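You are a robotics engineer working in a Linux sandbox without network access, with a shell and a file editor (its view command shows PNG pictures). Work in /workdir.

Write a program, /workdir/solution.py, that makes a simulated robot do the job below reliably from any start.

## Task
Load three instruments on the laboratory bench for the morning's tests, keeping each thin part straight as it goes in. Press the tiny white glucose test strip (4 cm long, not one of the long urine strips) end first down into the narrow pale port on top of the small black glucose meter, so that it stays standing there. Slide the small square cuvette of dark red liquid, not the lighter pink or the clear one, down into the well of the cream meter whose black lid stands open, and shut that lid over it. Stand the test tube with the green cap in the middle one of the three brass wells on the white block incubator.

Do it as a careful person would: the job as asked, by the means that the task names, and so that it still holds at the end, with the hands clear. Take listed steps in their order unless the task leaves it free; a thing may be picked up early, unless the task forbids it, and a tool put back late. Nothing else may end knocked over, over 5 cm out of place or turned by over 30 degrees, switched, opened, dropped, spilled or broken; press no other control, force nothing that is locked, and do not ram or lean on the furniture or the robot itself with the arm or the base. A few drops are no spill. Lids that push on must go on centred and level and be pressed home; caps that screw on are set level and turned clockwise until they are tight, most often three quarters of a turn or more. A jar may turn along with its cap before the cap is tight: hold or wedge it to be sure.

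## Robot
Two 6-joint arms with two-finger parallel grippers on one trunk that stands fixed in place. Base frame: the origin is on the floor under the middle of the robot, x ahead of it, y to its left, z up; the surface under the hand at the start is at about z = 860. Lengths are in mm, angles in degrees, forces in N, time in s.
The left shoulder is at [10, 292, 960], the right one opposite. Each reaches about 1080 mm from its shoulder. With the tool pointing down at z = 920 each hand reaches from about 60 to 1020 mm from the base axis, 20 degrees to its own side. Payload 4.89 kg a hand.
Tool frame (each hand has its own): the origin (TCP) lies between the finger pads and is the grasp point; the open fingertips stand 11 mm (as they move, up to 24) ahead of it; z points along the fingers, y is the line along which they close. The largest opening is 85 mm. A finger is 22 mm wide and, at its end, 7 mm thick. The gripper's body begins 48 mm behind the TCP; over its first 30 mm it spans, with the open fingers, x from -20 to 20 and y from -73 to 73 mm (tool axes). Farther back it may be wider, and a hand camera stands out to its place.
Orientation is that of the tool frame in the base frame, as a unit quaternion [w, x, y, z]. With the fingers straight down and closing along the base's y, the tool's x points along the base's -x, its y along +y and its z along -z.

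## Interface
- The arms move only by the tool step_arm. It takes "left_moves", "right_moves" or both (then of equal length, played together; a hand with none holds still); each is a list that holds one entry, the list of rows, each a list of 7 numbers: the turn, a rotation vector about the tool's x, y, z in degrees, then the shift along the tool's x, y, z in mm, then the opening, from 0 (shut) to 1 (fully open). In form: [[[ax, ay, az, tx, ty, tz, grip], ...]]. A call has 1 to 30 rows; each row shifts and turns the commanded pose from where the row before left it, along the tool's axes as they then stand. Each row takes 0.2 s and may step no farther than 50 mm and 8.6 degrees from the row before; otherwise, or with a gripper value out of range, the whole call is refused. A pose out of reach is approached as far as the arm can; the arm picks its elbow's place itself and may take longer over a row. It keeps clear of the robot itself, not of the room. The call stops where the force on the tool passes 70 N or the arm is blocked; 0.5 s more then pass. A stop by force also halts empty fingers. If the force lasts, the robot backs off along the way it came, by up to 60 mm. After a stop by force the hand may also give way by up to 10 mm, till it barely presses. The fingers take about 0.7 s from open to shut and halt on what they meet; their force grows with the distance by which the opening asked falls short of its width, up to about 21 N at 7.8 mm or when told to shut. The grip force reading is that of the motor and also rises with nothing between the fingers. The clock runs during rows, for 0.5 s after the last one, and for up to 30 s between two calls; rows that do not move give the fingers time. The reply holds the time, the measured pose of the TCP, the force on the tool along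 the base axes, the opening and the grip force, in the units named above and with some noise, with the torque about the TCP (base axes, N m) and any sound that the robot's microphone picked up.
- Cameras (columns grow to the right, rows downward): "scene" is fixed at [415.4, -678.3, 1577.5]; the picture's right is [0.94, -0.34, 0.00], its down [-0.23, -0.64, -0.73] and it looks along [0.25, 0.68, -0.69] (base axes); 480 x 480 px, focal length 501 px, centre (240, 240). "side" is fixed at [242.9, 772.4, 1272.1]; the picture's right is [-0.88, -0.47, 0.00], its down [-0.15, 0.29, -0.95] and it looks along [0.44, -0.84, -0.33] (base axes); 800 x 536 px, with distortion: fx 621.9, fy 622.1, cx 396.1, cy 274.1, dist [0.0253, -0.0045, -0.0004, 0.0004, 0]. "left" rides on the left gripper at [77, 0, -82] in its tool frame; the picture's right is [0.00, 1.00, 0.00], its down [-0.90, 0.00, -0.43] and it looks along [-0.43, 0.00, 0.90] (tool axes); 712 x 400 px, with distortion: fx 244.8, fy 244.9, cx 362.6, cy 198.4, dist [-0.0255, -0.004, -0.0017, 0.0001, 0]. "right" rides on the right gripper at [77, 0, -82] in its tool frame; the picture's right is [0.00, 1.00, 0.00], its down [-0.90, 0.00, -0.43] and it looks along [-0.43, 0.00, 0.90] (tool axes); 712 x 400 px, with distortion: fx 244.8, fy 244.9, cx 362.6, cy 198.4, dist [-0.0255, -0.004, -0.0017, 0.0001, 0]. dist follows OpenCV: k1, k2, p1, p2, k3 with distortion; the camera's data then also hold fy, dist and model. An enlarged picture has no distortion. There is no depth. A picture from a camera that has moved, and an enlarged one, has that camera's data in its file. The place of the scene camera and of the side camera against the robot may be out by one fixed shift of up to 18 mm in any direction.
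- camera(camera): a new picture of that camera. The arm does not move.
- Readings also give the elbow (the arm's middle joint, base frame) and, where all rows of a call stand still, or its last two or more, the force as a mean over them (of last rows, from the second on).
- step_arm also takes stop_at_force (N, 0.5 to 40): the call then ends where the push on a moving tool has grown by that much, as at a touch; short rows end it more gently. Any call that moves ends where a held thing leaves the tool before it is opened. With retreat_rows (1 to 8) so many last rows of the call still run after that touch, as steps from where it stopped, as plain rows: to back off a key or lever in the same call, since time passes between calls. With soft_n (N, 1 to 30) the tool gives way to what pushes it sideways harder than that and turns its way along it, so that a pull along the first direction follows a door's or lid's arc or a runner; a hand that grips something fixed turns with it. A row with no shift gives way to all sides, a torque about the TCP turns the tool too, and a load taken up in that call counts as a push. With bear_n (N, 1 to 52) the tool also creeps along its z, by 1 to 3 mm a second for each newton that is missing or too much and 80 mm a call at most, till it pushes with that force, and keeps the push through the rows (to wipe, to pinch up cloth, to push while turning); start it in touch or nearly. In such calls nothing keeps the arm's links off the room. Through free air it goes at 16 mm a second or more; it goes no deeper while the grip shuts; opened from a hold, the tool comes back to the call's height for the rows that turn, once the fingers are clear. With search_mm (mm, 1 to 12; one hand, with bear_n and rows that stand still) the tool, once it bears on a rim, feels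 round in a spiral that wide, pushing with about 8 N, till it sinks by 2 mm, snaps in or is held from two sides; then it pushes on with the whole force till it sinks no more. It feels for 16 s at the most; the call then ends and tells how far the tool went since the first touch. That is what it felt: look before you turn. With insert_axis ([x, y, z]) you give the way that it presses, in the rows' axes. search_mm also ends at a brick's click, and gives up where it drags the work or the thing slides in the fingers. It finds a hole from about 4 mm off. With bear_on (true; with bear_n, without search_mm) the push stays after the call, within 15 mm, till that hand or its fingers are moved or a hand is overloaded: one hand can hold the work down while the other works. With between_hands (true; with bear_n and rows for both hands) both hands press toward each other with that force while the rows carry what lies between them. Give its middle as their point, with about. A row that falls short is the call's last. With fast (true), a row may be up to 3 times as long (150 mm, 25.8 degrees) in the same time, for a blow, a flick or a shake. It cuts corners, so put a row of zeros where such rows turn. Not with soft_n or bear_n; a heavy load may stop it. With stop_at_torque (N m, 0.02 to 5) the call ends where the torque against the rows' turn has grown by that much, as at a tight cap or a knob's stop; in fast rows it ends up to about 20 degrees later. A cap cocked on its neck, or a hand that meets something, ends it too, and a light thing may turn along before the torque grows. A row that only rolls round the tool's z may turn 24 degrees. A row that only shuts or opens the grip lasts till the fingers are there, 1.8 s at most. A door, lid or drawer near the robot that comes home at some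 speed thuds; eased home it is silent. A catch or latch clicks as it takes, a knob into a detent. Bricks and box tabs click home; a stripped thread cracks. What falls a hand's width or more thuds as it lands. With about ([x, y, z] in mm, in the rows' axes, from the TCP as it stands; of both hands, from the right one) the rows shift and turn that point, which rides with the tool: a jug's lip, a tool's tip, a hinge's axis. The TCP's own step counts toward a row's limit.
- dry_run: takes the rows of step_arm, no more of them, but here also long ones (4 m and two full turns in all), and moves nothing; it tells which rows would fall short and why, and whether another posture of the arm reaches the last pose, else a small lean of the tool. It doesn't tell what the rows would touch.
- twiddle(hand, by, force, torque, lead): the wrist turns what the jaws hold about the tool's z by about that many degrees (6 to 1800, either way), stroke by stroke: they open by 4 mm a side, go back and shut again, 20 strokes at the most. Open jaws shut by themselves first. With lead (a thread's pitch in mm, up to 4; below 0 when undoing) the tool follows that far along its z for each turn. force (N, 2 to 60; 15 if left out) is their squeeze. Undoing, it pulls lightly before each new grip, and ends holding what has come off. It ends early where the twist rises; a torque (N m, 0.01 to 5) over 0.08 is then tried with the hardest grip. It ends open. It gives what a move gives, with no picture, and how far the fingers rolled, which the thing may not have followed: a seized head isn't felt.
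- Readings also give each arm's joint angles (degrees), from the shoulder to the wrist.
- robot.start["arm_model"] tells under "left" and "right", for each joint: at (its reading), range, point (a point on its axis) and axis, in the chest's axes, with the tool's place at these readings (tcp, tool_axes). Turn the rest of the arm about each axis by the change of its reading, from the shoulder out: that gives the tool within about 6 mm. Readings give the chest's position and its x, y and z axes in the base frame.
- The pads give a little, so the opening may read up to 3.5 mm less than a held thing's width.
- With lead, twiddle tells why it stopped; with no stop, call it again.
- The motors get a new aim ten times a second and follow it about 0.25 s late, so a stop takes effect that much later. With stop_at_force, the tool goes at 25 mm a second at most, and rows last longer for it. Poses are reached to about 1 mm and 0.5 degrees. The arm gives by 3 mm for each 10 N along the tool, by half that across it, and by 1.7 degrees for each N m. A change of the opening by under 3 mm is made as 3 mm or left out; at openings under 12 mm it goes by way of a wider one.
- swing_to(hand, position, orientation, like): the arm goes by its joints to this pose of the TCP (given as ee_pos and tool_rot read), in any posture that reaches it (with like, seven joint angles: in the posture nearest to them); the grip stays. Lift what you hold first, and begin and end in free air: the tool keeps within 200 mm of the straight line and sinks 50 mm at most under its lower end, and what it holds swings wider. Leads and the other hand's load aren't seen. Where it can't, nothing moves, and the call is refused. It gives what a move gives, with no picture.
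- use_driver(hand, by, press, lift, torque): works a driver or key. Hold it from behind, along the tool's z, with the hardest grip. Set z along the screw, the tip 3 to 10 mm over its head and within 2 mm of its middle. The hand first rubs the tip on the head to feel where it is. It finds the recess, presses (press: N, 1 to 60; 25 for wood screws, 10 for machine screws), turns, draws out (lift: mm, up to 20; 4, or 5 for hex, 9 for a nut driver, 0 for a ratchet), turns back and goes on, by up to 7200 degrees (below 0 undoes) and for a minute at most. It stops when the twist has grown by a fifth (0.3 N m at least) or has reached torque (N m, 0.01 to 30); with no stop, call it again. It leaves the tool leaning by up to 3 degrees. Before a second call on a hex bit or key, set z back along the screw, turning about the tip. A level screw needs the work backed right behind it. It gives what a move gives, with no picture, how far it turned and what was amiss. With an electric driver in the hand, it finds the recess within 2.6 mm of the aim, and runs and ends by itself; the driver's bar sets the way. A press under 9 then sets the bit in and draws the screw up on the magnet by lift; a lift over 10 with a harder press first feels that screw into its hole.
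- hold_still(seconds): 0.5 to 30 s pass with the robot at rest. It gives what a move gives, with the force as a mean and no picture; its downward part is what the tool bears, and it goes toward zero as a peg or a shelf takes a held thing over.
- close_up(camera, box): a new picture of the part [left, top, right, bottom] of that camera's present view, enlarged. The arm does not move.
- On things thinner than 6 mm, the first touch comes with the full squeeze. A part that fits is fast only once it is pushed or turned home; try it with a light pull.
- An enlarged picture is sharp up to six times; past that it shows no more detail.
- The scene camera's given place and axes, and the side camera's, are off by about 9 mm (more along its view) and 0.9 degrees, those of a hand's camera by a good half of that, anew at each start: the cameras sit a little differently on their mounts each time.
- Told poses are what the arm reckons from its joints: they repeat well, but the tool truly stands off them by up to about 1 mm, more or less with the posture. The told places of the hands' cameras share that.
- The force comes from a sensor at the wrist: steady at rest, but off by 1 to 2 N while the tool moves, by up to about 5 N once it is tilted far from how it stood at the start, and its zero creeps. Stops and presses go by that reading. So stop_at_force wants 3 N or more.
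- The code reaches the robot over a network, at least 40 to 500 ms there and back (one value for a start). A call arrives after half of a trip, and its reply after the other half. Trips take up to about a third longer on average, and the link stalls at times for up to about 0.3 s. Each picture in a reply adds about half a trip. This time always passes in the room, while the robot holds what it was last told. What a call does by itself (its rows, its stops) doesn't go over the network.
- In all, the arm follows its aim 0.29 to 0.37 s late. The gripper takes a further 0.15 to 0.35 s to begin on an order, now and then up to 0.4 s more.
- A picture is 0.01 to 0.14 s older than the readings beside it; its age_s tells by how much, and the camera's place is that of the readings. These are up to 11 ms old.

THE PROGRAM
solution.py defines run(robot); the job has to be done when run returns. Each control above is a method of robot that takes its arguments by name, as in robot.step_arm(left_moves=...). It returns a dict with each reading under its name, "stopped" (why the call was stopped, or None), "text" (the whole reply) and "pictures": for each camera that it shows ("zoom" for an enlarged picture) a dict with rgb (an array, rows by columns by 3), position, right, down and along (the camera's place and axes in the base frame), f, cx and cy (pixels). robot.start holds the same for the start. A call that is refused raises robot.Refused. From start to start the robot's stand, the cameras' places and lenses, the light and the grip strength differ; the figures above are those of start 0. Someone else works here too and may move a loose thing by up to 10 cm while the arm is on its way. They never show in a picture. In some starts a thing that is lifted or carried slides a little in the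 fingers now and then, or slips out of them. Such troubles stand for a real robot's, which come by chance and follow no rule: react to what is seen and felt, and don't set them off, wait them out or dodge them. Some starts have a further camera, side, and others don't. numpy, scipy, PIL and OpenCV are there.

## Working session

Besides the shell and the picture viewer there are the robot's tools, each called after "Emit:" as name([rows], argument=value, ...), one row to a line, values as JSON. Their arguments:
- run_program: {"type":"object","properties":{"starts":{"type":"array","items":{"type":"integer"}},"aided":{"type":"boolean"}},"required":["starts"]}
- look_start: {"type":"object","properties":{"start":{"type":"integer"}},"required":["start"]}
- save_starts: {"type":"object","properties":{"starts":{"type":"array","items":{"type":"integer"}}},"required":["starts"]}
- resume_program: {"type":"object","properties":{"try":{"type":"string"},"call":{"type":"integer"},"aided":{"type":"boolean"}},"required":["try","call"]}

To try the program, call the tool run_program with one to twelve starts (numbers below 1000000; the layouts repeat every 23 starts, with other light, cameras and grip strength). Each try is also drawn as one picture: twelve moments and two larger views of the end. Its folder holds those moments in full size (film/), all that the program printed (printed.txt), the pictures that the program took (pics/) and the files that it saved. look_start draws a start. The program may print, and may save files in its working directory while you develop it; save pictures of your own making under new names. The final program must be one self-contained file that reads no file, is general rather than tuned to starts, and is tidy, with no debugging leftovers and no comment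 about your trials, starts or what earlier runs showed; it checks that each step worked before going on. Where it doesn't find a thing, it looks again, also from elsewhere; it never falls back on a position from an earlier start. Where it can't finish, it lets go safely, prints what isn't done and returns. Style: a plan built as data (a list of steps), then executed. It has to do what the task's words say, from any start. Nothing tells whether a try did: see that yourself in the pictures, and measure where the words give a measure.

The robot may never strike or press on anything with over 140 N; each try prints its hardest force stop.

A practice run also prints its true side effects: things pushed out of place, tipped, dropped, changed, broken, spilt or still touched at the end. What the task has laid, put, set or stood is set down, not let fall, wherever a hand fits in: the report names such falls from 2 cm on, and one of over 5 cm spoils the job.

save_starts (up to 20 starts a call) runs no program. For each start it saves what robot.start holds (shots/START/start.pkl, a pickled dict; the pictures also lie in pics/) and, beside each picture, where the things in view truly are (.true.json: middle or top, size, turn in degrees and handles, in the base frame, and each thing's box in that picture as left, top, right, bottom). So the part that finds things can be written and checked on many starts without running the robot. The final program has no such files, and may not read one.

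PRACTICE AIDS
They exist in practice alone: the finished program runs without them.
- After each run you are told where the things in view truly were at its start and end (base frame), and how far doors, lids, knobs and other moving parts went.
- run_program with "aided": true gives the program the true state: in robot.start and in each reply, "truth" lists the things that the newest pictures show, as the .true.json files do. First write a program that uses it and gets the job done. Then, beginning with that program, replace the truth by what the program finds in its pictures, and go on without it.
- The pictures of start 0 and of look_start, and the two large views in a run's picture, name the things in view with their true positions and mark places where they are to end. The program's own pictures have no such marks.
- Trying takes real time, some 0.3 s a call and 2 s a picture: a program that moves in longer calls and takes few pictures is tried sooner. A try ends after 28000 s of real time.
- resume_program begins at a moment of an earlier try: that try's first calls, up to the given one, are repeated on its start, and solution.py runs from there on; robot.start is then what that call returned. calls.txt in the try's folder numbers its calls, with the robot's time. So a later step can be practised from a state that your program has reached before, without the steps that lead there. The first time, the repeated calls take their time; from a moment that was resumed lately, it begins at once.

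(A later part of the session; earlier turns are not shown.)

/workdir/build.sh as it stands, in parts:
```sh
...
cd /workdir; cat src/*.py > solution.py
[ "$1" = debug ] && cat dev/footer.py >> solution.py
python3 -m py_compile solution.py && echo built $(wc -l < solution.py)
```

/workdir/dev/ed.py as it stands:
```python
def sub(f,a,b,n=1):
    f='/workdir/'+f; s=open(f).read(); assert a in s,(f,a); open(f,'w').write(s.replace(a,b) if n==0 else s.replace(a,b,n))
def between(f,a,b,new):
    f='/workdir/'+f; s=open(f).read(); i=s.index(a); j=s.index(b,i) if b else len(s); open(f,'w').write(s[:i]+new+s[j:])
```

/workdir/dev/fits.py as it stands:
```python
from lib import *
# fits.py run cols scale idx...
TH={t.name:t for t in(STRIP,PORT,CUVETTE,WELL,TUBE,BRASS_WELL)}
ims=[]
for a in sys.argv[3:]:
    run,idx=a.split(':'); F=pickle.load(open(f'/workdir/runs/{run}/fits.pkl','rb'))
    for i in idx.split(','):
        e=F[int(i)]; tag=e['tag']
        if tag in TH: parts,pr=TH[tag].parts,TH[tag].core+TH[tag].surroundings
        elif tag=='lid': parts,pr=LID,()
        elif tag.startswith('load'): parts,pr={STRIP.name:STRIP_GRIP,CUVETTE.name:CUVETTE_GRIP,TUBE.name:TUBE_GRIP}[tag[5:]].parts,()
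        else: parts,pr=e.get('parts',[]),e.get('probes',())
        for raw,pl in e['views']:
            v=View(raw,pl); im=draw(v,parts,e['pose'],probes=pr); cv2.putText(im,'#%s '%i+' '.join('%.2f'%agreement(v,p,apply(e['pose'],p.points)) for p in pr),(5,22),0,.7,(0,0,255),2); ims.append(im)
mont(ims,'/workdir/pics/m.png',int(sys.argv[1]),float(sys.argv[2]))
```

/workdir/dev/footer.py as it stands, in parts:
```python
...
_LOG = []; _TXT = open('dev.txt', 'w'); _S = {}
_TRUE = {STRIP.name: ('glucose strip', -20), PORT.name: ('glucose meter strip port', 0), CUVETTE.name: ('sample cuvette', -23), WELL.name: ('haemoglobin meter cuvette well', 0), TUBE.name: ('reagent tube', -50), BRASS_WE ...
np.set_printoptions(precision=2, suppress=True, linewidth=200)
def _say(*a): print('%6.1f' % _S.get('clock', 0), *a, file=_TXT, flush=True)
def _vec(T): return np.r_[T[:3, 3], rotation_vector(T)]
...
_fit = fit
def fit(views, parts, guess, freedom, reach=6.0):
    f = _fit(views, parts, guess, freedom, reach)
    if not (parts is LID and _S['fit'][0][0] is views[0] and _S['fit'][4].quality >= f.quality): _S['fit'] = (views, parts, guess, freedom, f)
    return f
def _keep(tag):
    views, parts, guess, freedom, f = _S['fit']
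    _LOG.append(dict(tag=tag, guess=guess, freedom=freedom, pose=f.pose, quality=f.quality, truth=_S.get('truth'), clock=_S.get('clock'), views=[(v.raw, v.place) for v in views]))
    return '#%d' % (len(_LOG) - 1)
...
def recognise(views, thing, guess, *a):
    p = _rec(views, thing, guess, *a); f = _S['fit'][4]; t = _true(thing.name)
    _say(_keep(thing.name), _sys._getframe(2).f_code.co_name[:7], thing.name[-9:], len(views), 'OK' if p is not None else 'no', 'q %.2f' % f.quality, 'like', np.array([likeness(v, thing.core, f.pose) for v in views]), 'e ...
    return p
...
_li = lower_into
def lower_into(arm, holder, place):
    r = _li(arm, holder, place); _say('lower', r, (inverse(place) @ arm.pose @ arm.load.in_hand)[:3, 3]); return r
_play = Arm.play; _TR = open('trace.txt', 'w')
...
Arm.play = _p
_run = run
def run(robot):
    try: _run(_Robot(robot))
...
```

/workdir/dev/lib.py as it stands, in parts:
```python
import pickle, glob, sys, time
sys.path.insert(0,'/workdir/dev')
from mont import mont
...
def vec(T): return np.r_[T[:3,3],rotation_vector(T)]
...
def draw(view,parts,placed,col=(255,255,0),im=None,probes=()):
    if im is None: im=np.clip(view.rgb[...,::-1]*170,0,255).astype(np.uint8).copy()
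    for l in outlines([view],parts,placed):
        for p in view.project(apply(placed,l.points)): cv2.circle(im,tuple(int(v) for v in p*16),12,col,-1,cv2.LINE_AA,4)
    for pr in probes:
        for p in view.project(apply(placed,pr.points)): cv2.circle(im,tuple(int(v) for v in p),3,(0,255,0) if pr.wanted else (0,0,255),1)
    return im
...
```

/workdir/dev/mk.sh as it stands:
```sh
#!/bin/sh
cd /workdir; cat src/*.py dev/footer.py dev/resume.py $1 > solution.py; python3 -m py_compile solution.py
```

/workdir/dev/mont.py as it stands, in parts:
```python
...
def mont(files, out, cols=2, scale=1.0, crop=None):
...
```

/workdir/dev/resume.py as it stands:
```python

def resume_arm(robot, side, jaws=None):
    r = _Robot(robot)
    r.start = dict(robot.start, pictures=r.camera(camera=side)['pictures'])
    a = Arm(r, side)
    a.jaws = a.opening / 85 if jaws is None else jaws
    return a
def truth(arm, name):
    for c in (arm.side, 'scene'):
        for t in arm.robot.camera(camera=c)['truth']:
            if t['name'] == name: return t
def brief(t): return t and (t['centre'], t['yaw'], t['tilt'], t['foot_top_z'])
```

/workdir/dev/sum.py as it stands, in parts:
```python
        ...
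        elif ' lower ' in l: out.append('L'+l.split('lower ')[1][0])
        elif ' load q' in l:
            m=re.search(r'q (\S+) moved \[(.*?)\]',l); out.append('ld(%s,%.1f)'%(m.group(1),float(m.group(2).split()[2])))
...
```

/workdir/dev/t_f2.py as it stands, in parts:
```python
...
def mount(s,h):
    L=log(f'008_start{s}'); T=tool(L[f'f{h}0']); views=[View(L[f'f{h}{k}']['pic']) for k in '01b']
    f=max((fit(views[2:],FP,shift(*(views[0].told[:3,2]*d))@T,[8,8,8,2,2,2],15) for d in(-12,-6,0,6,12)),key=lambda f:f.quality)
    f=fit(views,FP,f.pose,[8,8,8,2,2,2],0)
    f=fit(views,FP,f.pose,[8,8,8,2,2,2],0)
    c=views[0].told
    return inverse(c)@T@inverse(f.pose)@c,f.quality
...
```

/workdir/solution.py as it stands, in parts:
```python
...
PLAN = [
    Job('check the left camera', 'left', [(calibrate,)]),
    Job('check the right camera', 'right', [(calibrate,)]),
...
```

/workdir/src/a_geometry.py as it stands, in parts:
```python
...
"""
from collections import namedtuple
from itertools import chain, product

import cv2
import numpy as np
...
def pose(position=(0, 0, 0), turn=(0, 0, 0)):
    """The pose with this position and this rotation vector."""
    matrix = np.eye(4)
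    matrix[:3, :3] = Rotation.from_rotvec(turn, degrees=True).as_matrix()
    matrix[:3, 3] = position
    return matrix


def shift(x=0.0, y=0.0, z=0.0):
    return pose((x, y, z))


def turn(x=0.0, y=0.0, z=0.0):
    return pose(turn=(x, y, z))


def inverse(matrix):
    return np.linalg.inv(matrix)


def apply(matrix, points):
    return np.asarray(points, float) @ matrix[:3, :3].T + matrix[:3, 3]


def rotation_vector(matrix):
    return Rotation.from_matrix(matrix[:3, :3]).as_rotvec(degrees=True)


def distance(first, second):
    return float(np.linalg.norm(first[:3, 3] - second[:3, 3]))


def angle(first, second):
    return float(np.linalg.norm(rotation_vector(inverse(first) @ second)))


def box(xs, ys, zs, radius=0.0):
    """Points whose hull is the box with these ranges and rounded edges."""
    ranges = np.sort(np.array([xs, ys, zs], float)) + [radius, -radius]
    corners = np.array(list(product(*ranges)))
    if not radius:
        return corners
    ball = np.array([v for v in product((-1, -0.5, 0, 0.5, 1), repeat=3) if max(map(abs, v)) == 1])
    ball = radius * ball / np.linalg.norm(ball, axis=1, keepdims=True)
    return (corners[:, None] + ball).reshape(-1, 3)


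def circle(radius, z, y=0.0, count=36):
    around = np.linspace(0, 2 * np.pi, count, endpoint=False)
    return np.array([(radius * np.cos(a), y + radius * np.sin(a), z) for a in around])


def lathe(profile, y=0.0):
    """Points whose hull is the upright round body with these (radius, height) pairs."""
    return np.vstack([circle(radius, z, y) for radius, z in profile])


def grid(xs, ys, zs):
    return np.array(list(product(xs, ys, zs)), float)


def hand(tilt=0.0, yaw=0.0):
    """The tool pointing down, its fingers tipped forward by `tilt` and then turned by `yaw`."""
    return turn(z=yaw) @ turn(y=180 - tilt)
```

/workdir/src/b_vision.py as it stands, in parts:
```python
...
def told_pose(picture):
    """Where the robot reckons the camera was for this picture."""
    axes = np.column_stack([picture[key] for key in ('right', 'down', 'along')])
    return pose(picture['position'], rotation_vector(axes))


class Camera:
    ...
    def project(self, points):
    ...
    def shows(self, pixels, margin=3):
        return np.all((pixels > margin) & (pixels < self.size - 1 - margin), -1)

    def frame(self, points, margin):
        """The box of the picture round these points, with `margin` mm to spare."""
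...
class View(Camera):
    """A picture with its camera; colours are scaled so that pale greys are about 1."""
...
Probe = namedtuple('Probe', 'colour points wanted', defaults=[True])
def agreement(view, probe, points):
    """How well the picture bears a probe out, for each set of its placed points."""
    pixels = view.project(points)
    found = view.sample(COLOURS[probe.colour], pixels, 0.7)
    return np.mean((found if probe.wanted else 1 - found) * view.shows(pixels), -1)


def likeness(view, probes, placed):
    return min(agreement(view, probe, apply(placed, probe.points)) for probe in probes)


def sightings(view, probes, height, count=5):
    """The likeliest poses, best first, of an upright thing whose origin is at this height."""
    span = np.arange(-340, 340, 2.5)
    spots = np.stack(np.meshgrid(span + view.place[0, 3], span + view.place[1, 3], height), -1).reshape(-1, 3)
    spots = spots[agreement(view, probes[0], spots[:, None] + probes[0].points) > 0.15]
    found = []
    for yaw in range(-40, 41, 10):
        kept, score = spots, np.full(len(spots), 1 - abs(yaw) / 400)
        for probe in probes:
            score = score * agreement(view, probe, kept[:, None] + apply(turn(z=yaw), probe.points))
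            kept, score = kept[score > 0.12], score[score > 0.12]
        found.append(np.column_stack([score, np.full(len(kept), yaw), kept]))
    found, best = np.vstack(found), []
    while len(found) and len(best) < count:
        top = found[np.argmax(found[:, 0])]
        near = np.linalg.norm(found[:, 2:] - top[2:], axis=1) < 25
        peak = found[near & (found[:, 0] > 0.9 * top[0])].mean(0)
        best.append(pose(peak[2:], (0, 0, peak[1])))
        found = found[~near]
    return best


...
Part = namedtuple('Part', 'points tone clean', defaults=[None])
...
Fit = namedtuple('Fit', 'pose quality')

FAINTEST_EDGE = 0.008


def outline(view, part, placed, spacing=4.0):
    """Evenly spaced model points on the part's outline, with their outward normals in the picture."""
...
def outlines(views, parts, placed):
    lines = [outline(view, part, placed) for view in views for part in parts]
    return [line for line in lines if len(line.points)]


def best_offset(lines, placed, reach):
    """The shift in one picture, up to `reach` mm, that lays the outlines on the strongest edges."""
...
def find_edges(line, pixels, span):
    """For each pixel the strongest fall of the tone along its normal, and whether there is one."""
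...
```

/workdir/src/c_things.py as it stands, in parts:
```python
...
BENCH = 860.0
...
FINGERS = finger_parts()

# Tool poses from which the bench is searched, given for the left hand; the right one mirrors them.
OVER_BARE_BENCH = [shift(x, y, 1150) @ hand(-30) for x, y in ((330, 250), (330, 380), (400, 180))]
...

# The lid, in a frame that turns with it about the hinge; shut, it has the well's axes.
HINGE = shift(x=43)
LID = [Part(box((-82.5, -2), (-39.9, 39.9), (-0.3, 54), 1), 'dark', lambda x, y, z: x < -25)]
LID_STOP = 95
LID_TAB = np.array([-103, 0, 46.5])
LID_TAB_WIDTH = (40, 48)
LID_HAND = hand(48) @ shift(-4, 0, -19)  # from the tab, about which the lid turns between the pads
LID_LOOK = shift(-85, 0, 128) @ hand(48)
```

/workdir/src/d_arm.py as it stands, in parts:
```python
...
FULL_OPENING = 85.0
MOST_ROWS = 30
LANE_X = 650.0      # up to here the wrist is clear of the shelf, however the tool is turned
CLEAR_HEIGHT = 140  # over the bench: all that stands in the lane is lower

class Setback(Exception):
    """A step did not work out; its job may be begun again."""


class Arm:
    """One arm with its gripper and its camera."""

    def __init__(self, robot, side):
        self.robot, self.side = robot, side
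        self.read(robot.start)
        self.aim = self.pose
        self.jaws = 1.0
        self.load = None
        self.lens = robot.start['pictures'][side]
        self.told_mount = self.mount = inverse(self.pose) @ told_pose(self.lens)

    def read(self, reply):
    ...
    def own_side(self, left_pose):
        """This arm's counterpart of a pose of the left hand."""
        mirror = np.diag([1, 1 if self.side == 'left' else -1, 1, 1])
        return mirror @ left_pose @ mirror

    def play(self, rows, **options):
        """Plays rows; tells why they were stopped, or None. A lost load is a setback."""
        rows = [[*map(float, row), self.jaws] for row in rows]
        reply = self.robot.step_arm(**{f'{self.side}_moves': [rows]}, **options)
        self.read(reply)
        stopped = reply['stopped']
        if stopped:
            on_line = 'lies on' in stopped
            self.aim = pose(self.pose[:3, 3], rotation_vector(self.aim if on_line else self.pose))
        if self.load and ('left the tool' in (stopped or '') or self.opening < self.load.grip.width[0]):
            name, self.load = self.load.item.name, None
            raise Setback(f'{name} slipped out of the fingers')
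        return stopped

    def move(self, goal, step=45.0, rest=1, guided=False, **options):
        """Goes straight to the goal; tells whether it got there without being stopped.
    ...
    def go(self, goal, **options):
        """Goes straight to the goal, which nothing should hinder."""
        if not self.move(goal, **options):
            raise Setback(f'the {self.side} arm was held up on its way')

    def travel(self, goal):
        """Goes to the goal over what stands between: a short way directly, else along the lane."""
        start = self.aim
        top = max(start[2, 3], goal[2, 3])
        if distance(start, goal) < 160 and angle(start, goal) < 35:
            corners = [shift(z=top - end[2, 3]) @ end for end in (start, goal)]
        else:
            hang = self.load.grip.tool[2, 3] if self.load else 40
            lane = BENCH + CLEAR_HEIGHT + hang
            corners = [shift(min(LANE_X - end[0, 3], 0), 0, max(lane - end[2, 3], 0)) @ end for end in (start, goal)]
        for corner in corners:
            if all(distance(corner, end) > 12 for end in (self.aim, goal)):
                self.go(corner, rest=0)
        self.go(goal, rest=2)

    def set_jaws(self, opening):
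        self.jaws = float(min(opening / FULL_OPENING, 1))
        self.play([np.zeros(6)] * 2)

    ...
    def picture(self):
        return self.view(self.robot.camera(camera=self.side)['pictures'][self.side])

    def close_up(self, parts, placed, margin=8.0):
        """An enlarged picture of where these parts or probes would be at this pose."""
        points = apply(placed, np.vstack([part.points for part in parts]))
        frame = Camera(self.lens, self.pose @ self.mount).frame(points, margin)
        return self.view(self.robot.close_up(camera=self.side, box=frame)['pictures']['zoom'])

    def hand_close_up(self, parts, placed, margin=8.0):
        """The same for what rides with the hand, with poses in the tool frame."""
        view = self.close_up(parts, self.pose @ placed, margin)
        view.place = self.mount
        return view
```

```bash
cd /workdir && cp -r src dev/src_v1
cat > /tmp/e3.py <<'EOF'
import sys; sys.path.insert(0,'/workdir/dev')
from ed import *
sub('src/a_geometry.py',"from collections import namedtuple\nfrom itertools import chain, product\n","from collections import namedtuple\nfrom dataclasses import dataclass\nfrom itertools import product\n")
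sub('src/a_geometry.py','''def box(xs''','''def mirrored(matrix):
    """The same pose on the robot's other side."""
    mirror = np.diag([1, -1, 1, 1])
    return mirror @ matrix @ mirror


def facing(matrix):
    """The upright pose, turned half round if its x points toward the robot."""
    return matrix if matrix[0, 0] >= 0 else matrix @ turn(z=180)


def box(xs''')
between('src/b_vision.py','def sightings','    found, best = np.vstack','''def sightings(view, probes, height, headings, count=4):
    """The likeliest upright poses, best first, of a thing whose origin is at this height."""
    span = np.arange(-340, 340, 2.5)
    spots = np.stack(np.meshgrid(span + view.place[0, 3], span + view.place[1, 3], height), -1).reshape(-1, 3)
    spots = spots[agreement(view, probes[0], spots[:, None] + probes[0].points) > 0.15]
    found = []
    for yaw in headings:
        kept, score = spots, np.full(len(spots), 1 - abs(yaw) / 2000)
        for probe in probes:
            score = score * agreement(view, probe, kept[:, None] + apply(turn(z=yaw), probe.points))
            kept, score = kept[score > 0.12], score[score > 0.12]
        found.append(np.column_stack([score, np.full(len(kept), yaw), kept]))
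''')
sub('src/b_vision.py',"peak = found[near & (found[:, 0] > 0.9 * top[0])].mean(0)","peak = found[near & (found[:, 0] > 0.9 * top[0]) & (abs(found[:, 1] - top[1]) < 90)].mean(0)")
between('src/b_vision.py','def fit(',None,'''def share_on_edges(view, parts, placed, slack):
    """How much of the parts' outline lies on an edge, if the picture may be off by `slack` mm."""
    lines = outlines([view], parts, placed)
    if not lines:
        return 0.0
    offset, hits = best_offset(lines, placed, slack), []
    for line in lines:
        pixels = view.project(apply(placed, line.points)) + offset
        edges, found = find_edges(line, pixels, 4)
        hits.append(found & (np.linalg.norm(edges - pixels, axis=1) < 2.5))
    return float(np.concatenate(hits).mean())


def fit(views, parts, guess, freedom, reach=6.0):
    """The pose near the guess that lays the parts' outlines on the edges in the views.

    `freedom` is how far the guess may be out, along and about its own axes. The
    quality is the share of the outline that lies on an edge, in the worst view.
    """
    freedom = np.array(freedom, float)
    change = np.zeros(6)

    def changed(values):
        return guess @ pose(*(values * freedom).reshape(2, 3))

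    def misses(values):
        placed = changed(values)
        return np.concatenate([np.sum((line.view.project(apply(placed, line.points)) - edges) * line.normals, 1)
                               for line, edges in zip(lines, targets)])

    for number, span in enumerate((8, 7, 6, 5, 4, 4)):
        placed = changed(change)
        lines = outlines(views, parts, placed)
        if len({line.view for line in lines}) < len(views):
            return Fit(guess, 0.0)
        offsets = {view: best_offset([line for line in lines if line.view is view], placed, reach)
                   if reach and number == 0 else 0 for view in views}
        starts = [line.view.project(apply(placed, line.points)) + offsets[line.view] for line in lines]
        targets, found = zip(*[find_edges(line, start, span) for line, start in zip(lines, starts)])
        found = np.concatenate(found)
        weights = found * 1.0
        for _ in range(3):
            change = least_squares(lambda values: np.append(weights * misses(values), 3 * values), change).x
            weights = found / np.hypot(1, misses(change) / (span / 3))
    placed, slack = changed(change), VIEWS_DISAGREE if reach and len(views) > 1 else 0
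    return Fit(placed, min(share_on_edges(view, parts, placed, slack) for view in views))
''')
sub('src/b_vision.py',"FAINTEST_EDGE = 0.008\n","FAINTEST_EDGE = 0.008\nVIEWS_DISAGREE = 0.8  # by so much the told poses of two pictures may be off against each other\n")

between('src/c_things.py','# Tool poses from which the bench','# The lid, in a frame','''# Tool poses from which the bench is searched, given for its left half.
OVER_BARE_BENCH = [shift(x, y, 1150) @ hand(-30) for x, y in ((330, 250), (330, 380), (400, 180))]
OVER_FRONT_ROW = [shift(x, y, 1100) @ hand() for x, y in
                  ((540, 400), (540, 130), (650, 280), (650, 520), (650, 20), (440, 450), (440, 100))]
BEFORE_BACK_ROW = [shift(x, y, 1120) @ hand(30) for x, y in ((720, 130), (680, 20), (680, 230), (600, 100))]

# How an item is held: the tool's pose in its frame, the opening before the grip and in it,
# what shows of the item in the fingers, and how far it may have moved there.
Grip = namedtuple('Grip', 'tool opening width parts freedom', defaults=[None, None])


@dataclass(eq=False)
class Thing:
    """What the robot looks for. Its frame is upright, with the origin in the middle of a
    standing item's foot or of a holder's floor, so a seated item has its holder's pose."""

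    name: str
    heights: tuple                       # of the origin over the bench
    core: list                           # probes of its own colours
    surroundings: list                   # probes that tell it from its like
    parts: list
    looks: list                          # tool poses in its frame from which it is measured
    stations: list = ()
    headings: tuple = range(-40, 41, 10)
    depth: float = 0                     # of the hole in which the origin lies
    grip: Grip = None
    symmetry: tuple = (0, 90, 180, 270)  # turns about z after which it is the same
    fallen: tuple = ()                   # the same item, lying
    item_pose: np.ndarray = None         # of a lying thing: the item's own frame in this one


def lying(name, core, surroundings, parts, item_pose, pinch, width):
    """A fallen item, in a frame under its coloured part with x toward its top; it is pinched at x = `pinch`."""
    return Thing(name, (0, 20, 35, 60), core, surroundings, parts,
                 looks=[shift(0, y, 150) @ hand() for y in (35, -35)], headings=range(-180, 180, 8),
                 grip=Grip(shift(pinch, 0, 24) @ hand(), width[1] + 13, width), item_pose=item_pose)


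def lying_strip(half_width, height, roll, width):
    return lying(
        'the fallen strip',
        core=[Probe('purple', grid([0], [0], [height / 2])), Probe('brass', grid([-18], [0], [height / 2]))],
        surroundings=[Probe('purple', circle(11, height / 2, count=10), False)],
        parts=[Part(box((-4.25, 4.25), (-half_width, half_width), (0, height)), 'purple'),
               Part(box((-21.5, -14.5), (-half_width, half_width), (0.1, height - 0.1)), 'yellow')],
        item_pose=shift(-22.75, 0, height / 2) @ turn(y=90) @ turn(z=roll), pinch=-17, width=width)


STRIP_GRIP = Grip(
    tool=shift(z=44) @ hand(yaw=-90), opening=30, width=(0.7, 3.5),
    parts=[Part(box((-0.8, 0.8), (-3.5, 3.5), (0, 16)), 'light', lambda x, y, z: (z < 9) & (y > 3.4))],
    freedom=(0.3, 0.05, 4, 0.01, 0.01, 0.01))

STRIP = Thing(
    'the glucose strip', heights=(4,), depth=14, grip=STRIP_GRIP, symmetry=(0, 180),
    core=[Probe('purple', grid([0], [2.5], [22.5]))],
    surroundings=[Probe('purple', circle(10, 20, count=10), False), Probe('pale', grid([-8, 8], [-10, 10], [14]))],
    parts=[Part(box((-1, 1), (-3.45, 3.45), (18.5, 27)), 'purple', lambda x, y, z: z < 26.5)],
    stations=[mirrored(station) for station in OVER_FRONT_ROW],
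    looks=[shift(-100, -77, 75) @ STRIP_GRIP.tool, shift(z=30) @ STRIP_GRIP.tool],
    fallen=(lying_strip(3.4, 1.8, 0, (3.5, 8)), lying_strip(0.95, 7, 90, (0.7, 3.5))))

PORT = Thing(
    "the glucose meter's port", heights=(60,), depth=14,
    core=[Probe('pale', grid([-8, 8], [-8, 8], [14]))],
    surroundings=[Probe('black', grid([-18, -8, 2], [-32, -26], [0])),
                  Probe('black', grid([-18, -8, 2], [26, 32], [0])),
                  Probe('black', grid([-17], [-18, 0, 18], [0]))],
    parts=[Part(box((-12, 12), (-14.1, 14.1), (-2, 14), 1), 'light', lambda x, y, z: z > 3),
           Part(grid([-1.22, 1.22], [-3.96, 3.96], [13.7]), 'dark')],
    stations=STRIP.stations,
    looks=[shift(-20, -77, 45) @ STRIP_GRIP.tool, shift(-20, 0, 36) @ STRIP_GRIP.tool])

CUVETTE_BODY = box((-6.18, 6.18), (-6.18, 6.18), (0.5, 39.3))
CUVETTE_NECK = Part(grid([-6.18], [-6.18, 6.18], [30, 39.3]), 'red', lambda x, y, z: z > 39.2)

CUVETTE_GRIP = Grip(
    tool=shift(z=39) @ hand(30) @ shift(z=-12), opening=32, width=(10, 15),
    parts=[Part(CUVETTE_BODY, 'red', lambda x, y, z: z < 30), CUVETTE_NECK],
    freedom=(0.3, 0.3, 4, 0.3, 0.5, 0.01))

LYING_CUVETTE = lying(
    'the fallen cuvette',
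    core=[Probe('deep red', grid([0], [0], [9])), Probe('deep red', grid([-14, -7, 7, 12], [0], [9]))],
    surroundings=[Probe('deep red', grid([-14, 0, 14], [-15, 15], [6.5]), False),
                  Probe('deep red', grid([-28, 28], [0], [6.5]), False), Probe('pale', grid([23], [0], [10]))],
    parts=[Part(box((-19.5, 19.3), (-6.18, 6.18), (0.3, 12.7)), 'red', lambda x, y, z: x < 19),
           Part(grid([19.5, 25.7], [-6.3, 6.3], [12.8]), 'light', lambda x, y, z: x > 21)],
    item_pose=shift(-20, 0, 6.5) @ turn(y=90), pinch=-13, width=(10, 15))

CUVETTE = Thing(
    'the dark red cuvette', heights=(5,), depth=15, grip=CUVETTE_GRIP,
    core=[Probe('deep red', grid([-6], [0], [27, 33]))],
    surroundings=[Probe('pale', grid([-3, 3], [-3, 3], [46])),
                  Probe('deep red', grid([-6], [-14, 14], [24, 34]), False),
                  Probe('deep red', grid([10], [-8, 0, 8], [50]), False)],
    parts=[Part(CUVETTE_BODY, 'red', lambda x, y, z: (z > 23) & (z < 38.5)), CUVETTE_NECK],
    stations=STRIP.stations[1:] + STRIP.stations[:1],
    looks=[shift(-5, 0, 85) @ CUVETTE_GRIP.tool, shift(z=35) @ CUVETTE_GRIP.tool],
    fallen=(LYING_CUVETTE,))

WELL = Thing(
    "the cream meter's well", heights=(72,), depth=20,
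    core=[Probe('black', grid([-20], [-22, 0, 22], [20]))],
    surroundings=[Probe('pale', grid([-40, -60], [-25, 0, 25], [-3])),
                  Probe('pale', grid([-25, -10], [-52], [-3])),
                  Probe('pale', grid([-25, -10], [52], [-3])),
                  Probe('black', grid([-29], [-24, 24], [4, 14])),
                  Probe('black', grid([0, 20], [-23, 23], [20]))],
    parts=[Part(box((-28.9, 28.9), (-29.8, 29.8), (-3.5, 19.5), 1), 'dark', lambda x, y, z: x < -5)],
    stations=[mirrored(station) for station in BEFORE_BACK_ROW],
    looks=[shift(-60, -22, 60) @ CUVETTE_GRIP.tool, shift(-10, 22, 60) @ CUVETTE_GRIP.tool,
           shift(z=40) @ CUVETTE_GRIP.tool])

TUBE_CAP = lathe([(7.7, 83), (7.7, 99.7), (6.7, 100.7)])
TUBE_FOOT = lathe([(1, 1.5), (2.8, 2.2), (4.2, 3.4), (5.1, 5), (5.4, 6.8), (5.4, 14)])
TUBE_LAID = shift(-92, 0, 7.5) @ turn(y=90)

TUBE_GRIP = Grip(
    tool=shift(z=88) @ hand(40) @ shift(z=-10), opening=32, width=(11, 18),
    parts=[Part(TUBE_FOOT, 'purple', lambda x, y, z: z < 10),
           Part(TUBE_CAP, 'green', lambda x, y, z: (z < 83.2) & (abs(y) < 6))],
    freedom=(0.3, 0.3, 4, 1, 1, 0.01))

LYING_TUBE = lying(
    'the fallen tube',
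    core=[Probe('green', grid([-3, 3], [-3, 3], [10])), Probe('purple', grid([-84, -78], [0], [7.5]))],
    surroundings=[Probe('green', circle(20, 7.5, count=10), False)],
    parts=[Part(apply(TUBE_LAID, TUBE_CAP), 'green', lambda x, y, z: x > -8.5),
           Part(apply(TUBE_LAID, TUBE_FOOT), 'purple', lambda x, y, z: x < -79)],
    item_pose=TUBE_LAID, pinch=-50, width=(11, 18))

TUBE = Thing(
    'the green-capped tube', heights=(5,), headings=(0,), depth=35, grip=TUBE_GRIP,
    core=[Probe('green', grid([-3], [-3, 3], [90, 96]))],
    surroundings=[Probe('green', circle(4.5, 100, count=6)),
                  Probe('green', circle(14, 100, count=12)[[9, 10, 11, 0, 1, 2, 3]], False),
                  Probe('green', grid([-6], [0], [60, 70]), False)],
    parts=[Part(TUBE_CAP, 'green')],
    stations=OVER_FRONT_ROW,
    looks=[shift(0, -45, 75) @ TUBE_GRIP.tool, shift(0, 45, 75) @ TUBE_GRIP.tool, shift(z=35) @ TUBE_GRIP.tool],
    fallen=(LYING_TUBE,))

BRASS_WELL = Thing(
    'the middle brass well', heights=(88,), depth=37,
    core=[Probe('brass', grid([-16], [y - 6, y + 6], [12, 25])) for y in (0, -44, 44)],
    surroundings=[Probe('brass', grid([12], [-44, 0, 44], [37])),
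                  Probe('brass', grid([0], [-22, 22], [30]), False),
                  Probe('brass', grid([0], [-70, 70], [20, 30]), False),
                  Probe('brass', grid([34], [-44, 0, 44], [37]), False)],
    parts=[Part(lathe([(16.5, 0), (16.5, 35.5), (15.6, 37)], y), 'yellow', lambda x, y, z: z > 12)
           for y in (-44, 0, 44)],
    stations=BEFORE_BACK_ROW,
    looks=[shift(-50, -50, 75) @ TUBE_GRIP.tool, shift(z=62) @ TUBE_GRIP.tool])

''')

# arm
sub('src/d_arm.py','''class Setback''','''# Poses for the left hand; the right one mirrors them.
PARKED = shift(300, 560, 1150) @ hand()
OFFERED = shift(450, 0, 1090) @ turn(x=-45) @ turn(z=-90)  # a lying thing's frame, held out to the other hand
BARE_SPOT = shift(430, 300, BENCH)

# What an arm holds, as which thing it took it, and that thing's pose in the tool frame.
Load = namedtuple('Load', 'item taken in_hand')


class Setback''')
sub('src/d_arm.py','''        self.load = None
        self.lens''','''        self.load = None
        self.partner = None
        self.places = {}
        self.lens''')
between('src/d_arm.py','''        mirror = np.diag''','''    def play''','''        return left_pose if self.side == 'left' else mirrored(left_pose)

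''')
sub('src/d_arm.py',"self.load.grip.width[0]","self.load.taken.grip.width[0]")
sub('src/d_arm.py',"hang = self.load.grip.tool[2, 3] if self.load else 40","hang = max(np.linalg.norm(self.load.in_hand[:3, 3]) if self.load else 0, 40)")
EOF
python3 /tmp/e3.py
cat > src/e_steps.py <<'EOF'


# ---------------------------------------------------------------- finding and measuring

UPRIGHT = (8, 8, 4, 0.01, 0.01, 12)  # how far a thing at rest may be from a guess
GOOD_FIT = 0.6
GOOD_LIKENESS = 0.55


def recognise(views, thing, guess, freedom=UPRIGHT):
    """The thing's pose, if both its outline and its own colours are there near the guess."""
    found = fit(views, thing.parts, guess, freedom)
    if found.quality > GOOD_FIT and all(likeness(view, thing.core, found.pose) > GOOD_LIKENESS for view in views):
        return found.pose
    return None


def glance(arm, thing, guess, freedom):
    """Looks for the thing near the guess without moving."""
    return recognise([arm.close_up(thing.parts + thing.core, guess)], thing, guess, freedom)


def spot(arm, wide, thing):
    """Yields the poses that the thing seems to have in the wide view, each checked in a close-up."""
    probes = thing.core + thing.surroundings
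    for height in thing.heights:
        for guess in sightings(wide, probes, BENCH + height, thing.headings):
            view = arm.close_up(thing.parts + probes, guess)
            place = recognise([view], thing, guess, (8, 8, 3 if len(thing.heights) > 1 else 0.3, 0.01, 0.01, 8))
            if place is not None and likeness(view, probes, place) > GOOD_LIKENESS:
                yield place


def guesses(arm, thing):
    """Yields where the thing may be, and as what: where it was last seen, then what each station shows."""
    last = arm.places.pop(thing, arm.partner.places.get(thing))
    if last is not None:
        yield thing, last
    for station in thing.stations:
        arm.travel(station)
        wide = arm.picture()
        sighted = ((form, place) for form in (thing, *thing.fallen) for place in spot(arm, wide, form)
                   if form is thing or place[0, 3] < UPRIGHT_TOOL_X)
        yield from islice(sighted, 1)


def measure(arm, thing, guess):
    """The thing's pose from close-ups taken at its looks; the arm ends at the last of them."""
    views, place = [], None
    for look in thing.looks:
        arm.travel(facing(guess) @ look)
        views.append(arm.close_up(thing.parts + thing.core, guess))
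        place = recognise(views, thing, guess)
        if place is None:
            break
    return place


def locate(arm, thing):
    """Finds and measures the thing; gives the form in which it was found, standing or fallen."""
    for form, guess in guesses(arm, thing):
        place = measure(arm, form, guess)
        if place is not None and distance(place, guess) + angle(place, guess) / 2 > 6:
            place = measure(arm, form, place)
        if place is not None:
            arm.places[form] = place
            return form
    raise Missing(f'{thing.name} was not found')


def approach(arm, holder):
    """Goes to the holder's last look and checks its pose from there; if it has moved, locates it anew."""
    if holder in arm.places:
        known = arm.places[holder]
        arm.travel(known @ holder.looks[-1])
        now = glance(arm, holder, known, (8, 8, 0.001, 0.001, 0.001, 3))
        if now is not None and distance(now, known) < 1.5:
            arm.places[holder] = shift(*(now - known)[:3, 3] / 2) @ known
            return arm.places[holder]
    return arm.places[locate(arm, holder)]


def measure_load(arm):
    """Follows up how the held item has moved in the fingers."""
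    grip, in_hand = arm.load.item.grip, arm.load.in_hand
    found = fit([arm.hand_close_up(grip.parts, in_hand)], grip.parts, in_hand, grip.freedom)
    if found.quality > GOOD_FIT:
        arm.load = arm.load._replace(in_hand=found.pose)


def seated(arm, item, holder):
    """Whether the item stands on the holder's floor."""
    place = arm.places[holder]
    arm.travel(place @ item.looks[-1])
    now = glance(arm, item, place, (1, 1, 6, 1, 1, 1))
    if now is None or np.linalg.norm((now - place)[:2, 3]) > 5:
        return False
    arm.places[item] = now
    return now[2, 3] - place[2, 3] < 4


def lid_angle(arm, well):
    """How far the lid stands open, from its outline."""
    arm.travel(well @ LID_LOOK)
    swept = [Part(apply(turn(y=tilt), LID[0].points), 'dark') for tilt in (0, 45, LID_STOP)]
    view = arm.close_up(swept, well @ HINGE, margin=5)
    best = max((fit([view], LID, well @ HINGE @ turn(y=tilt), (0.7, 0.7, 0.7, 0.01, 6, 0.3), reach=0)
                for tilt in range(0, LID_STOP + 1, 5)), key=lambda found: found.quality)
    if best.quality < GOOD_FIT:
        raise Setback('the lid was not made out')
    return rotation_vector(inverse(well) @ best.pose)[1]


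# ---------------------------------------------------------------- taking hold

def grasp(arm, item, place):
    """Comes down over the item along its axis and shuts the fingers on it."""
    goal = place @ item.grip.tool
    arm.go(place @ shift(z=30) @ item.grip.tool)
    arm.go(goal, step=10, rest=2, stop_at_force=5)
    if likeness(arm.close_up(item.parts, place), item.core, place) < GOOD_LIKENESS:
        raise Setback(f'{item.name} is not between the fingers')
    error = inverse(goal) @ arm.pose
    held_at = item.grip.tool @ pose(error[:3, 3] * (1, 0, 1), rotation_vector(error) * (0, 1, 0))
    arm.set_jaws(0)
    if not item.grip.width[0] < arm.opening < item.grip.width[1]:
        raise Setback(f'the fingers did not close on {item.name}')
    arm.load = Load(item, item, inverse(held_at))


def pinch(arm, item, form):
    """Pinches a fallen item near its foot, with the fingertips on what it lies on, and lifts it."""
    place = arm.places.pop(form)
    held_at = form.grip.tool @ inverse(hand()) @ inverse(place) @ facing(place) @ hand()
    goal = place @ held_at
    arm.set_jaws(form.grip.opening)
    arm.go(shift(z=110) @ goal)
    arm.go(shift(z=6) @ goal, step=10, stop_at_force=4)
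    arm.move(shift(z=-8) @ goal, step=1, guided=True, stop_at_force=3)
    arm.set_jaws(0)
    for taken in item.fallen:
        if taken.grip.width[0] < arm.opening < taken.grip.width[1]:
            arm.load = Load(item, taken, inverse(held_at))
            arm.go(shift(z=120) @ arm.aim, step=12)
            return
    raise Setback(f'the fingers did not close on {form.name}')


def hand_over(giver):
    """Holds a pinched item out, and has the other hand take it by its top."""
    taker, (item, taken, in_hand) = giver.partner, giver.load
    giver.travel(giver.own_side(OFFERED) @ inverse(in_hand))
    offered = giver.pose @ in_hand @ taken.item_pose
    place = min((offered @ turn(z=yaw) for yaw in item.symmetry),
                key=lambda side: angle(side @ item.grip.tool, hand(20)))
    taker.set_jaws(item.grip.opening)
    taker.travel(place @ shift(z=140) @ item.grip.tool)
    taker.go(place @ item.looks[-1], rest=2)
    place = glance(taker, item, place, (1.5, 1.5, 1.5, 0.5, 0.5, 0.5))
    if place is None:
        raise Setback(f'{item.name} is not seen in the {giver.side} hand')
    grasp(taker, item, place)
    let_go(giver)
    giver.go(giver.aim @ shift(z=-70), step=20)
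    withdraw(giver)


# ---------------------------------------------------------------- putting in

def foot_height(arm, place):
    """How far the held item's foot is above the floor of the holder at this place."""
    return (inverse(place) @ arm.pose @ arm.load.in_hand)[2, 3]


def lower_into(arm, place, depth):
    """Lowers the held item gently down the hole's axis; tells whether it went in."""
    home = place @ inverse(arm.load.in_hand)
    for height in (9, 4):
        if not arm.move(shift(z=depth + height) @ home, step=8, stop_at_force=4):
            return False
    return arm.move(shift(z=depth - 7) @ home, step=2, guided=True, stop_at_force=3.5)


def learn_from_touch(arm, place, depth):
    """The camera gives only the line of sight to the item's foot; resting on the rim tells where on it."""
    in_hand = arm.load.in_hand
    sight = in_hand[:3, 3] - arm.mount[:3, 3]
    too_high = foot_height(arm, place) - depth
    if abs(too_high) < 6:
        arm.load = arm.load._replace(in_hand=shift(*(sight * too_high / -(arm.pose[2, :3] @ sight))) @ in_hand)


def feel_into(arm, place, depth):
    """With the held item on the rim, feels round for the hole; tells whether it went in."""
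    down = [float(value) for value in arm.pose[:3, :3].T @ (0, 0, -1)]
    arm.play([np.zeros(6)] * 2, bear_n=4, search_mm=4, insert_axis=down)
    arm.aim = arm.pose
    return foot_height(arm, place) < depth - 5


def press_home(arm, place):
    arm.move(shift(z=-foot_height(arm, place) - 6) @ arm.aim, step=2, guided=True, stop_at_force=6)


def let_go(arm):
    grip, arm.load = arm.load.taken.grip, None
    arm.set_jaws(grip.opening)


# ---------------------------------------------------------------- steps

def calibrate(arm):
    """Finds how the camera really sits on the hand, from the open fingers' outlines."""
    arm.set_jaws(FULL_OPENING)
    for station in OVER_BARE_BENCH:
        arm.travel(arm.own_side(station))
        both = arm.hand_close_up(FINGERS, pose(), margin=20)
        starts = [shift(*(depth * arm.mount[:3, 2])) for depth in (0, -7, 7, -14, 14, -21, 21)]
        found = max((fit([both], FINGERS, start, (8, 8, 8, 2, 2, 2), reach=15) for start in starts),
                    key=lambda rough: rough.quality)
        views = [arm.hand_close_up(FINGERS[side::2], found.pose, margin=4) for side in (0, 1)]
        found = fit(views, FINGERS, found.pose, (8, 8, 8, 2, 2, 2), reach=0)
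        if found.quality > 0.85:
            arm.mount = inverse(found.pose) @ arm.mount
            return
    raise Setback('the camera does not make out the fingers')


def find(arm, holder):
    """Measures the holder, unless its place is known."""
    if holder not in arm.places:
        locate(arm, holder)


def pick(arm, item):
    """Draws the item straight up out of its stand. A fallen one ends in the other hand."""
    if not arm.load:
        arm.set_jaws(item.grip.opening)
        form = locate(arm, item)
        if form is item:
            grasp(arm, item, arm.places[item])
            arm.go(shift(z=item.depth + 35) @ arm.aim, step=8, rest=0)
        else:
            pinch(arm, item, form)
    if arm.load.taken is not item:
        hand_over(arm)


def insert(arm, item, holder):
    """Slides the held item down to the floor of the holder and lets go of it there."""
    for tries in range(4):
        place = approach(arm, holder)
        measure_load(arm)
        if lower_into(arm, place, holder.depth):
            break
        learn_from_touch(arm, place, holder.depth)
        if tries and feel_into(arm, place, holder.depth):
            break
        arm.go(shift(z=15) @ arm.aim, step=5)
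    else:
        del arm.places[holder]
        raise Setback(f'{item.name} did not go into {holder.name}')
    press_home(arm, place)
    let_go(arm)
    arm.go(shift(z=30) @ arm.aim, step=12)


def confirm_seated(arm, item, holder):
    if not seated(arm, item, holder):
        raise Setback(f'{item.name} is not seated in {holder.name}')


def shut_lid(arm):
    """Takes the lid by the sides of its tab, leads it down along its arc and presses it home."""
    arm.set_jaws(LID_TAB_OPENING)
    well = approach(arm, WELL)
    start = lid_angle(arm, well)
    if start < LID_SHUT:
        return
    start = LID_STOP if start > LID_STOP - 6 else start

    def at(tilt, stretch=1.0):
        return well @ shift(*apply(HINGE @ turn(y=tilt), stretch * LID_TAB)) @ LID_HAND

    def felt_stretch():
        held = inverse(well @ HINGE) @ arm.pose @ inverse(LID_HAND)
        return np.clip(np.linalg.norm(held[:3, 3]) / np.linalg.norm(LID_TAB), 0.93, 1.07)

    arm.go(at(start) @ shift(z=-25), rest=0)
    arm.go(at(start), step=6, stop_at_force=5)
    arm.set_jaws(0)
    if not LID_TAB_WIDTH[0] < arm.opening < LID_TAB_WIDTH[1]:
        raise Setback("the fingers did not close on the lid's tab")
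    for tilt in np.linspace(start, min(start, 7), int(start // 8) + 2)[1:]:
        arm.go(at(tilt, felt_stretch()), step=5, rest=0, guided=True, stop_at_force=35)
    arm.move(at(-3, felt_stretch()), step=0.8, guided=True, stop_at_force=12)
    arm.set_jaws(LID_TAB_OPENING)
    arm.go(arm.aim @ shift(z=-30), step=15, rest=0)


def confirm_shut(arm):
    if lid_angle(arm, arm.places[WELL]) > LID_SHUT:
        raise Setback('the lid is not shut')


def withdraw(arm):
    """Takes the hand clear of the instruments and of the other arm."""
    if distance(arm.aim, arm.own_side(PARKED)) > 10:
        arm.travel(arm.own_side(PARKED))


def back_off(arm):
    """Frees the hand after a setback; what it holds stays in it."""
    if arm.load:
        arm.move(shift(z=np.clip(1100 - arm.aim[2, 3], 0, 40)) @ arm.aim, step=10)
    elif distance(arm.aim, arm.own_side(PARKED)) > 10:
        arm.set_jaws(max(30, arm.opening + 15) if arm.jaws == 0 else arm.jaws * FULL_OPENING)
        arm.move(arm.aim @ shift(z=-40), step=10)


def put_down(arm):
    """Stands what the hand still holds back where it was taken from, or sets it on the bare bench."""
    if arm.load:
        taken = arm.load.taken
        place, depth = (arm.places[taken], taken.depth) if taken in arm.places else (arm.own_side(BARE_SPOT), 0)
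        arm.travel(shift(z=depth + 30) @ place @ inverse(arm.load.in_hand))
        if not lower_into(arm, place, depth) and depth:
            feel_into(arm, place, depth)
        press_home(arm, place)
        let_go(arm)
        arm.go(shift(z=50) @ arm.aim, step=12)
EOF
cat > src/f_plan.py <<'EOF'


# ---------------------------------------------------------------- the plan

# A step is an action and what it acts on. After a setback a job's steps are begun again,
# unless `done` finds that the job has come right all the same.
Job = namedtuple('Job', 'name side steps needs done', defaults=[None, None])

ATTEMPTS = 8
SEARCHES = 2


def loading(name, side, item, holder):
    steps = [(find, holder), (pick, item), (insert, item, holder), (confirm_seated, item, holder)]
    return Job(name, side, steps, f'check the {side} camera', (seated, item, holder))


PLAN = [
    Job('check the left camera', 'left', [(calibrate,), (withdraw,)]),
    Job('check the right camera', 'right', [(calibrate,)]),
    loading('press the strip into the glucose meter', 'right', STRIP, PORT),
    loading('slide the cuvette into its meter', 'right', CUVETTE, WELL),
    Job('shut the lid', 'right', [(shut_lid,), (confirm_shut,)], 'slide the cuvette into its meter'),
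    loading('stand the tube in the incubator', 'left', TUBE, BRASS_WELL),
    Job('take the hands clear', 'left', [(withdraw,)]),
]


def attempt(job, arm, again):
    """Runs the job's steps in turn, each with the arm that then holds the item."""
    arm = arm.partner if arm.partner.load else arm
    if arm.partner.at_work:
        withdraw(arm.partner)
    if again and job.done and not arm.load and job.done[0](arm, *job.done[1:]):
        return
    for action, *things in job.steps:
        arm = arm.partner if arm.partner.load else arm
        action(arm, *things)


def carry_out(robot, job, arm):
    """Tries the job till it is done; gives what stopped it, or None."""
    troubles = []
    while len(troubles) < ATTEMPTS and sum(isinstance(trouble, Missing) for trouble in troubles) < SEARCHES:
        try:
            if troubles:
                back_off(arm.partner)
                back_off(arm)
            attempt(job, arm, again=bool(troubles))
            return None
        except (Setback, robot.Refused) as trouble:
            print(f'Setback: {trouble}.')
            troubles.append(trouble)
    for action, either in product((back_off, put_down), (arm.partner, arm)):
        with suppress(Setback, robot.Refused):
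            action(either)
    return troubles[-1]


def run(robot):
    left, right = Arm(robot, 'left'), Arm(robot, 'right')
    left.partner, right.partner = right, left
    undone = {}
    for job in PLAN:
        trouble = (f'could not {job.needs}' if job.needs in undone
                   else carry_out(robot, job, left if job.side == 'left' else right))
        if trouble:
            undone[job.name] = trouble
    for name, reason in undone.items():
        print(f'Not done: {name} ({reason}).')
    if not undone:
        print('All three instruments are loaded and the lid is shut.')
EOF
cat > /tmp/e4.py <<'EOF'
import sys; sys.path.insert(0,'/workdir/dev')
from ed import *
sub('src/a_geometry.py',"from dataclasses import dataclass\nfrom itertools import product\n","from contextlib import suppress\nfrom dataclasses import dataclass\nfrom itertools import islice, product\n")
sub('src/c_things.py',"LID_STOP = 95\n","LID_SHUT, LID_STOP = 2.5, 95\n")
sub('src/c_things.py',"LID_TAB_WIDTH = (40, 48)\n","LID_TAB_WIDTH, LID_TAB_OPENING = (40, 48), 64\n")
sub('src/d_arm.py','''class Arm:''','''class Missing(Setback):
    """A thing was looked for from all stations and not found."""


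class Arm:''')
between('src/d_arm.py','LANE_X = ','# Poses for the left','''LANE_X = 650.0          # up to here the wrist is clear of the shelf, however the tool is held
UPRIGHT_TOOL_X = 750.0  # up to here it is so with the tool upright and low over the bench
CLEAR_HEIGHT = 140      # over the bench: all that stands in the lane is lower

''')
sub('src/f_plan.py',"""    if arm.partner.at_work:
        withdraw(arm.partner)
    if again and job.done and not arm.load and job.done[0](arm, *job.done[1:]):
        return
""","""    withdraw(arm.partner)
    if again and job.done and not arm.load and job.done[0](arm, *job.done[1:]):
        return
""")
sub('src/f_plan.py',"[(calibrate,), (withdraw,)]","[(calibrate,)]")
sub('src/e_steps.py','''    place = arm.places[holder]
    arm.travel(place @ item.looks[-1])''','''    place = arm.places.get(holder, arm.partner.places.get(holder))
    if place is None:
        return False
    arm.travel(place @ item.looks[-1])''')
sub('src/e_steps.py',"""        del arm.places[holder]
""","""        locate(arm, holder)
""")
sub('src/e_steps.py',"    held_at = form.grip.tool @ inverse(hand()) @ inverse(place) @ facing(place) @ hand()\n","    held_at = form.grip.tool @ turn(z=0 if facing(place) is place else 180)\n")
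# logger
sub('dev/footer.py',"_TRUE = {STRIP.name:","_TRUE = {'the fallen strip': ('glucose strip', 0), 'the fallen cuvette': ('sample cuvette', 0), 'the fallen tube': ('reagent tube', 0), STRIP.name:")
sub('dev/footer.py',"""    _say(_keep(thing.name), _sys._getframe(2).f_code.co_name[:7], thing.name[-9:], len(views), 'OK' if p is not None else 'no', 'q %.2f' % f.quality, 'like', np.array([likeness(v, thing.core, f.pose) for v in views]), 'err', f.pose[:3, 3] - t[0], 'yaw %.1f' % _vec(f.pose)[5])""",
"""    _S['thing'] = thing; where = f.pose if thing.item_pose is None else f.pose @ thing.item_pose @ shift(z=-_TRUE[{'strip': STRIP, 'cuvette': CUVETTE, 'tube': TUBE}[thing.name.split()[-1]].name][1])
    _say(_keep(thing.name + ('2' if thing is STRIP.fallen[1] else '')), _sys._getframe(1).f_code.co_name[:7], thing.name[-12:], len(views), 'OK' if p is not None else 'no', 'q %.2f' % f.quality, 'like', np.array([likeness(v, thing.core, f.pose) for v in views]), 'err', where[:3, 3] - t[0], 'yaw %.1f' % _vec(f.pose)[5])""")
sub('dev/footer.py',"""def lower_into(arm, holder, place):
    r = _li(arm, holder, place);""","""def lower_into(arm, place, depth):
    r = _li(arm, place, depth);""")
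sub('dev/footer.py',"_run = run\n","""_fi = feel_into
def feel_into(arm, place, depth):
    r = _fi(arm, place, depth); _say('feel', r, (inverse(place) @ arm.pose @ arm.load.in_hand)[:3, 3]); return r
_run = run
""")
sub('dev/sum.py',"        elif ' load q'","        elif ' feel ' in l: out.append('F'+l.split('feel ')[1][0])\n        elif ' no q' in l: out.append('no:'+l.split()[1]+l.split(' no q')[0][-10:].replace(' ',''))\n        elif ' load q'")
sub('dev/fits.py',"TH={t.name:t for t in(STRIP,PORT,CUVETTE,WELL,TUBE,BRASS_WELL)}","TH={t.name:t for t in(STRIP,PORT,CUVETTE,WELL,TUBE,BRASS_WELL,STRIP.fallen[0],LYING_TUBE,LYING_CUVETTE)}; TH['the fallen strip2']=STRIP.fallen[1]")
sub('dev/resume.py',"    a.jaws =","    a.partner = a\n    a.jaws =")
EOF
python3 /tmp/e4.py; ./build.sh debug; cat > dev/t_lie.py <<'EOF'
from lib import *
import json
def load(p):
    d=json.load(open(p[:-4]+'.json')); d['rgb']=cv2.imread(p)[...,::-1]; return View(d,told_pose(d))
ims=[]
for p,ths in (('019_start23/pics/053_right.png',STRIP.fallen),('016_start23/pics/095_right.png',CUVETTE.fallen),('019_start23/pics/056_zoom.png',STRIP.fallen)):
    v=load('/workdir/runs/'+p)
    for th in ths:
        for h in th.heights[:2]:
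            t=time.time(); S=sightings(v,th.core+th.surroundings,BENCH+h,th.headings); print(p,h,'%.1fs'%(time.time()-t),[vec(s)[[0,1,5]] for s in S])
            if 'zoom' in p and S:
                f=fit([v],th.parts,S[0],(8,8,3,.01,.01,8)); print(f.quality,vec(f.pose)); ims.append(draw(v,th.parts,f.pose,probes=th.core+th.surroundings)[40:340,250:450])
mont(ims,'/workdir/pics/m.png',4,1.5)
EOF
cd dev && python3 t_lie.py
```

```text
built 1133
019_start23/pics/053_right.png 0 0.0s [array([ 433.65, -327.25,    0.  ])]
019_start23/pics/053_right.png 20 0.0s [array([ 434.9, -321. ,    0. ])]
019_start23/pics/053_right.png 0 0.0s [array([ 433.65, -326.  ,    4.  ])]
019_start23/pics/053_right.png 20 0.0s [array([ 434.9 , -319.75,    0.  ])]
016_start23/pics/095_right.png 0 0.0s [array([689.89,  42.36,  63.65])]
016_start23/pics/095_right.png 20 0.0s [array([675.91,  30.39,  61.95])]
019_start23/pics/056_zoom.png 0 0.0s [array([ 432.61, -330.99,    1.  ])]
0.7553191489361702 [ 433.34 -330.52  858.7    -0.     -0.      1.32]
019_start23/pics/056_zoom.png 20 0.0s [array([ 426.05, -330.05,    4.  ])]
0.7448979591836735 [ 429.75 -330.49  867.54   -0.      0.      1.66]
019_start23/pics/056_zoom.png 0 0.0s [array([ 432.3 , -330.05,    4.  ])]
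0.4605263157894737 [ 433.37 -328.17  858.96    0.      0.      1.02]
019_start23/pics/056_zoom.png 20 0.0s [array([ 424.8 , -329.63,    4.  ])]
0.35294117647058826 [ 423.71 -328.36  879.95    0.     -0.      1.07]
```

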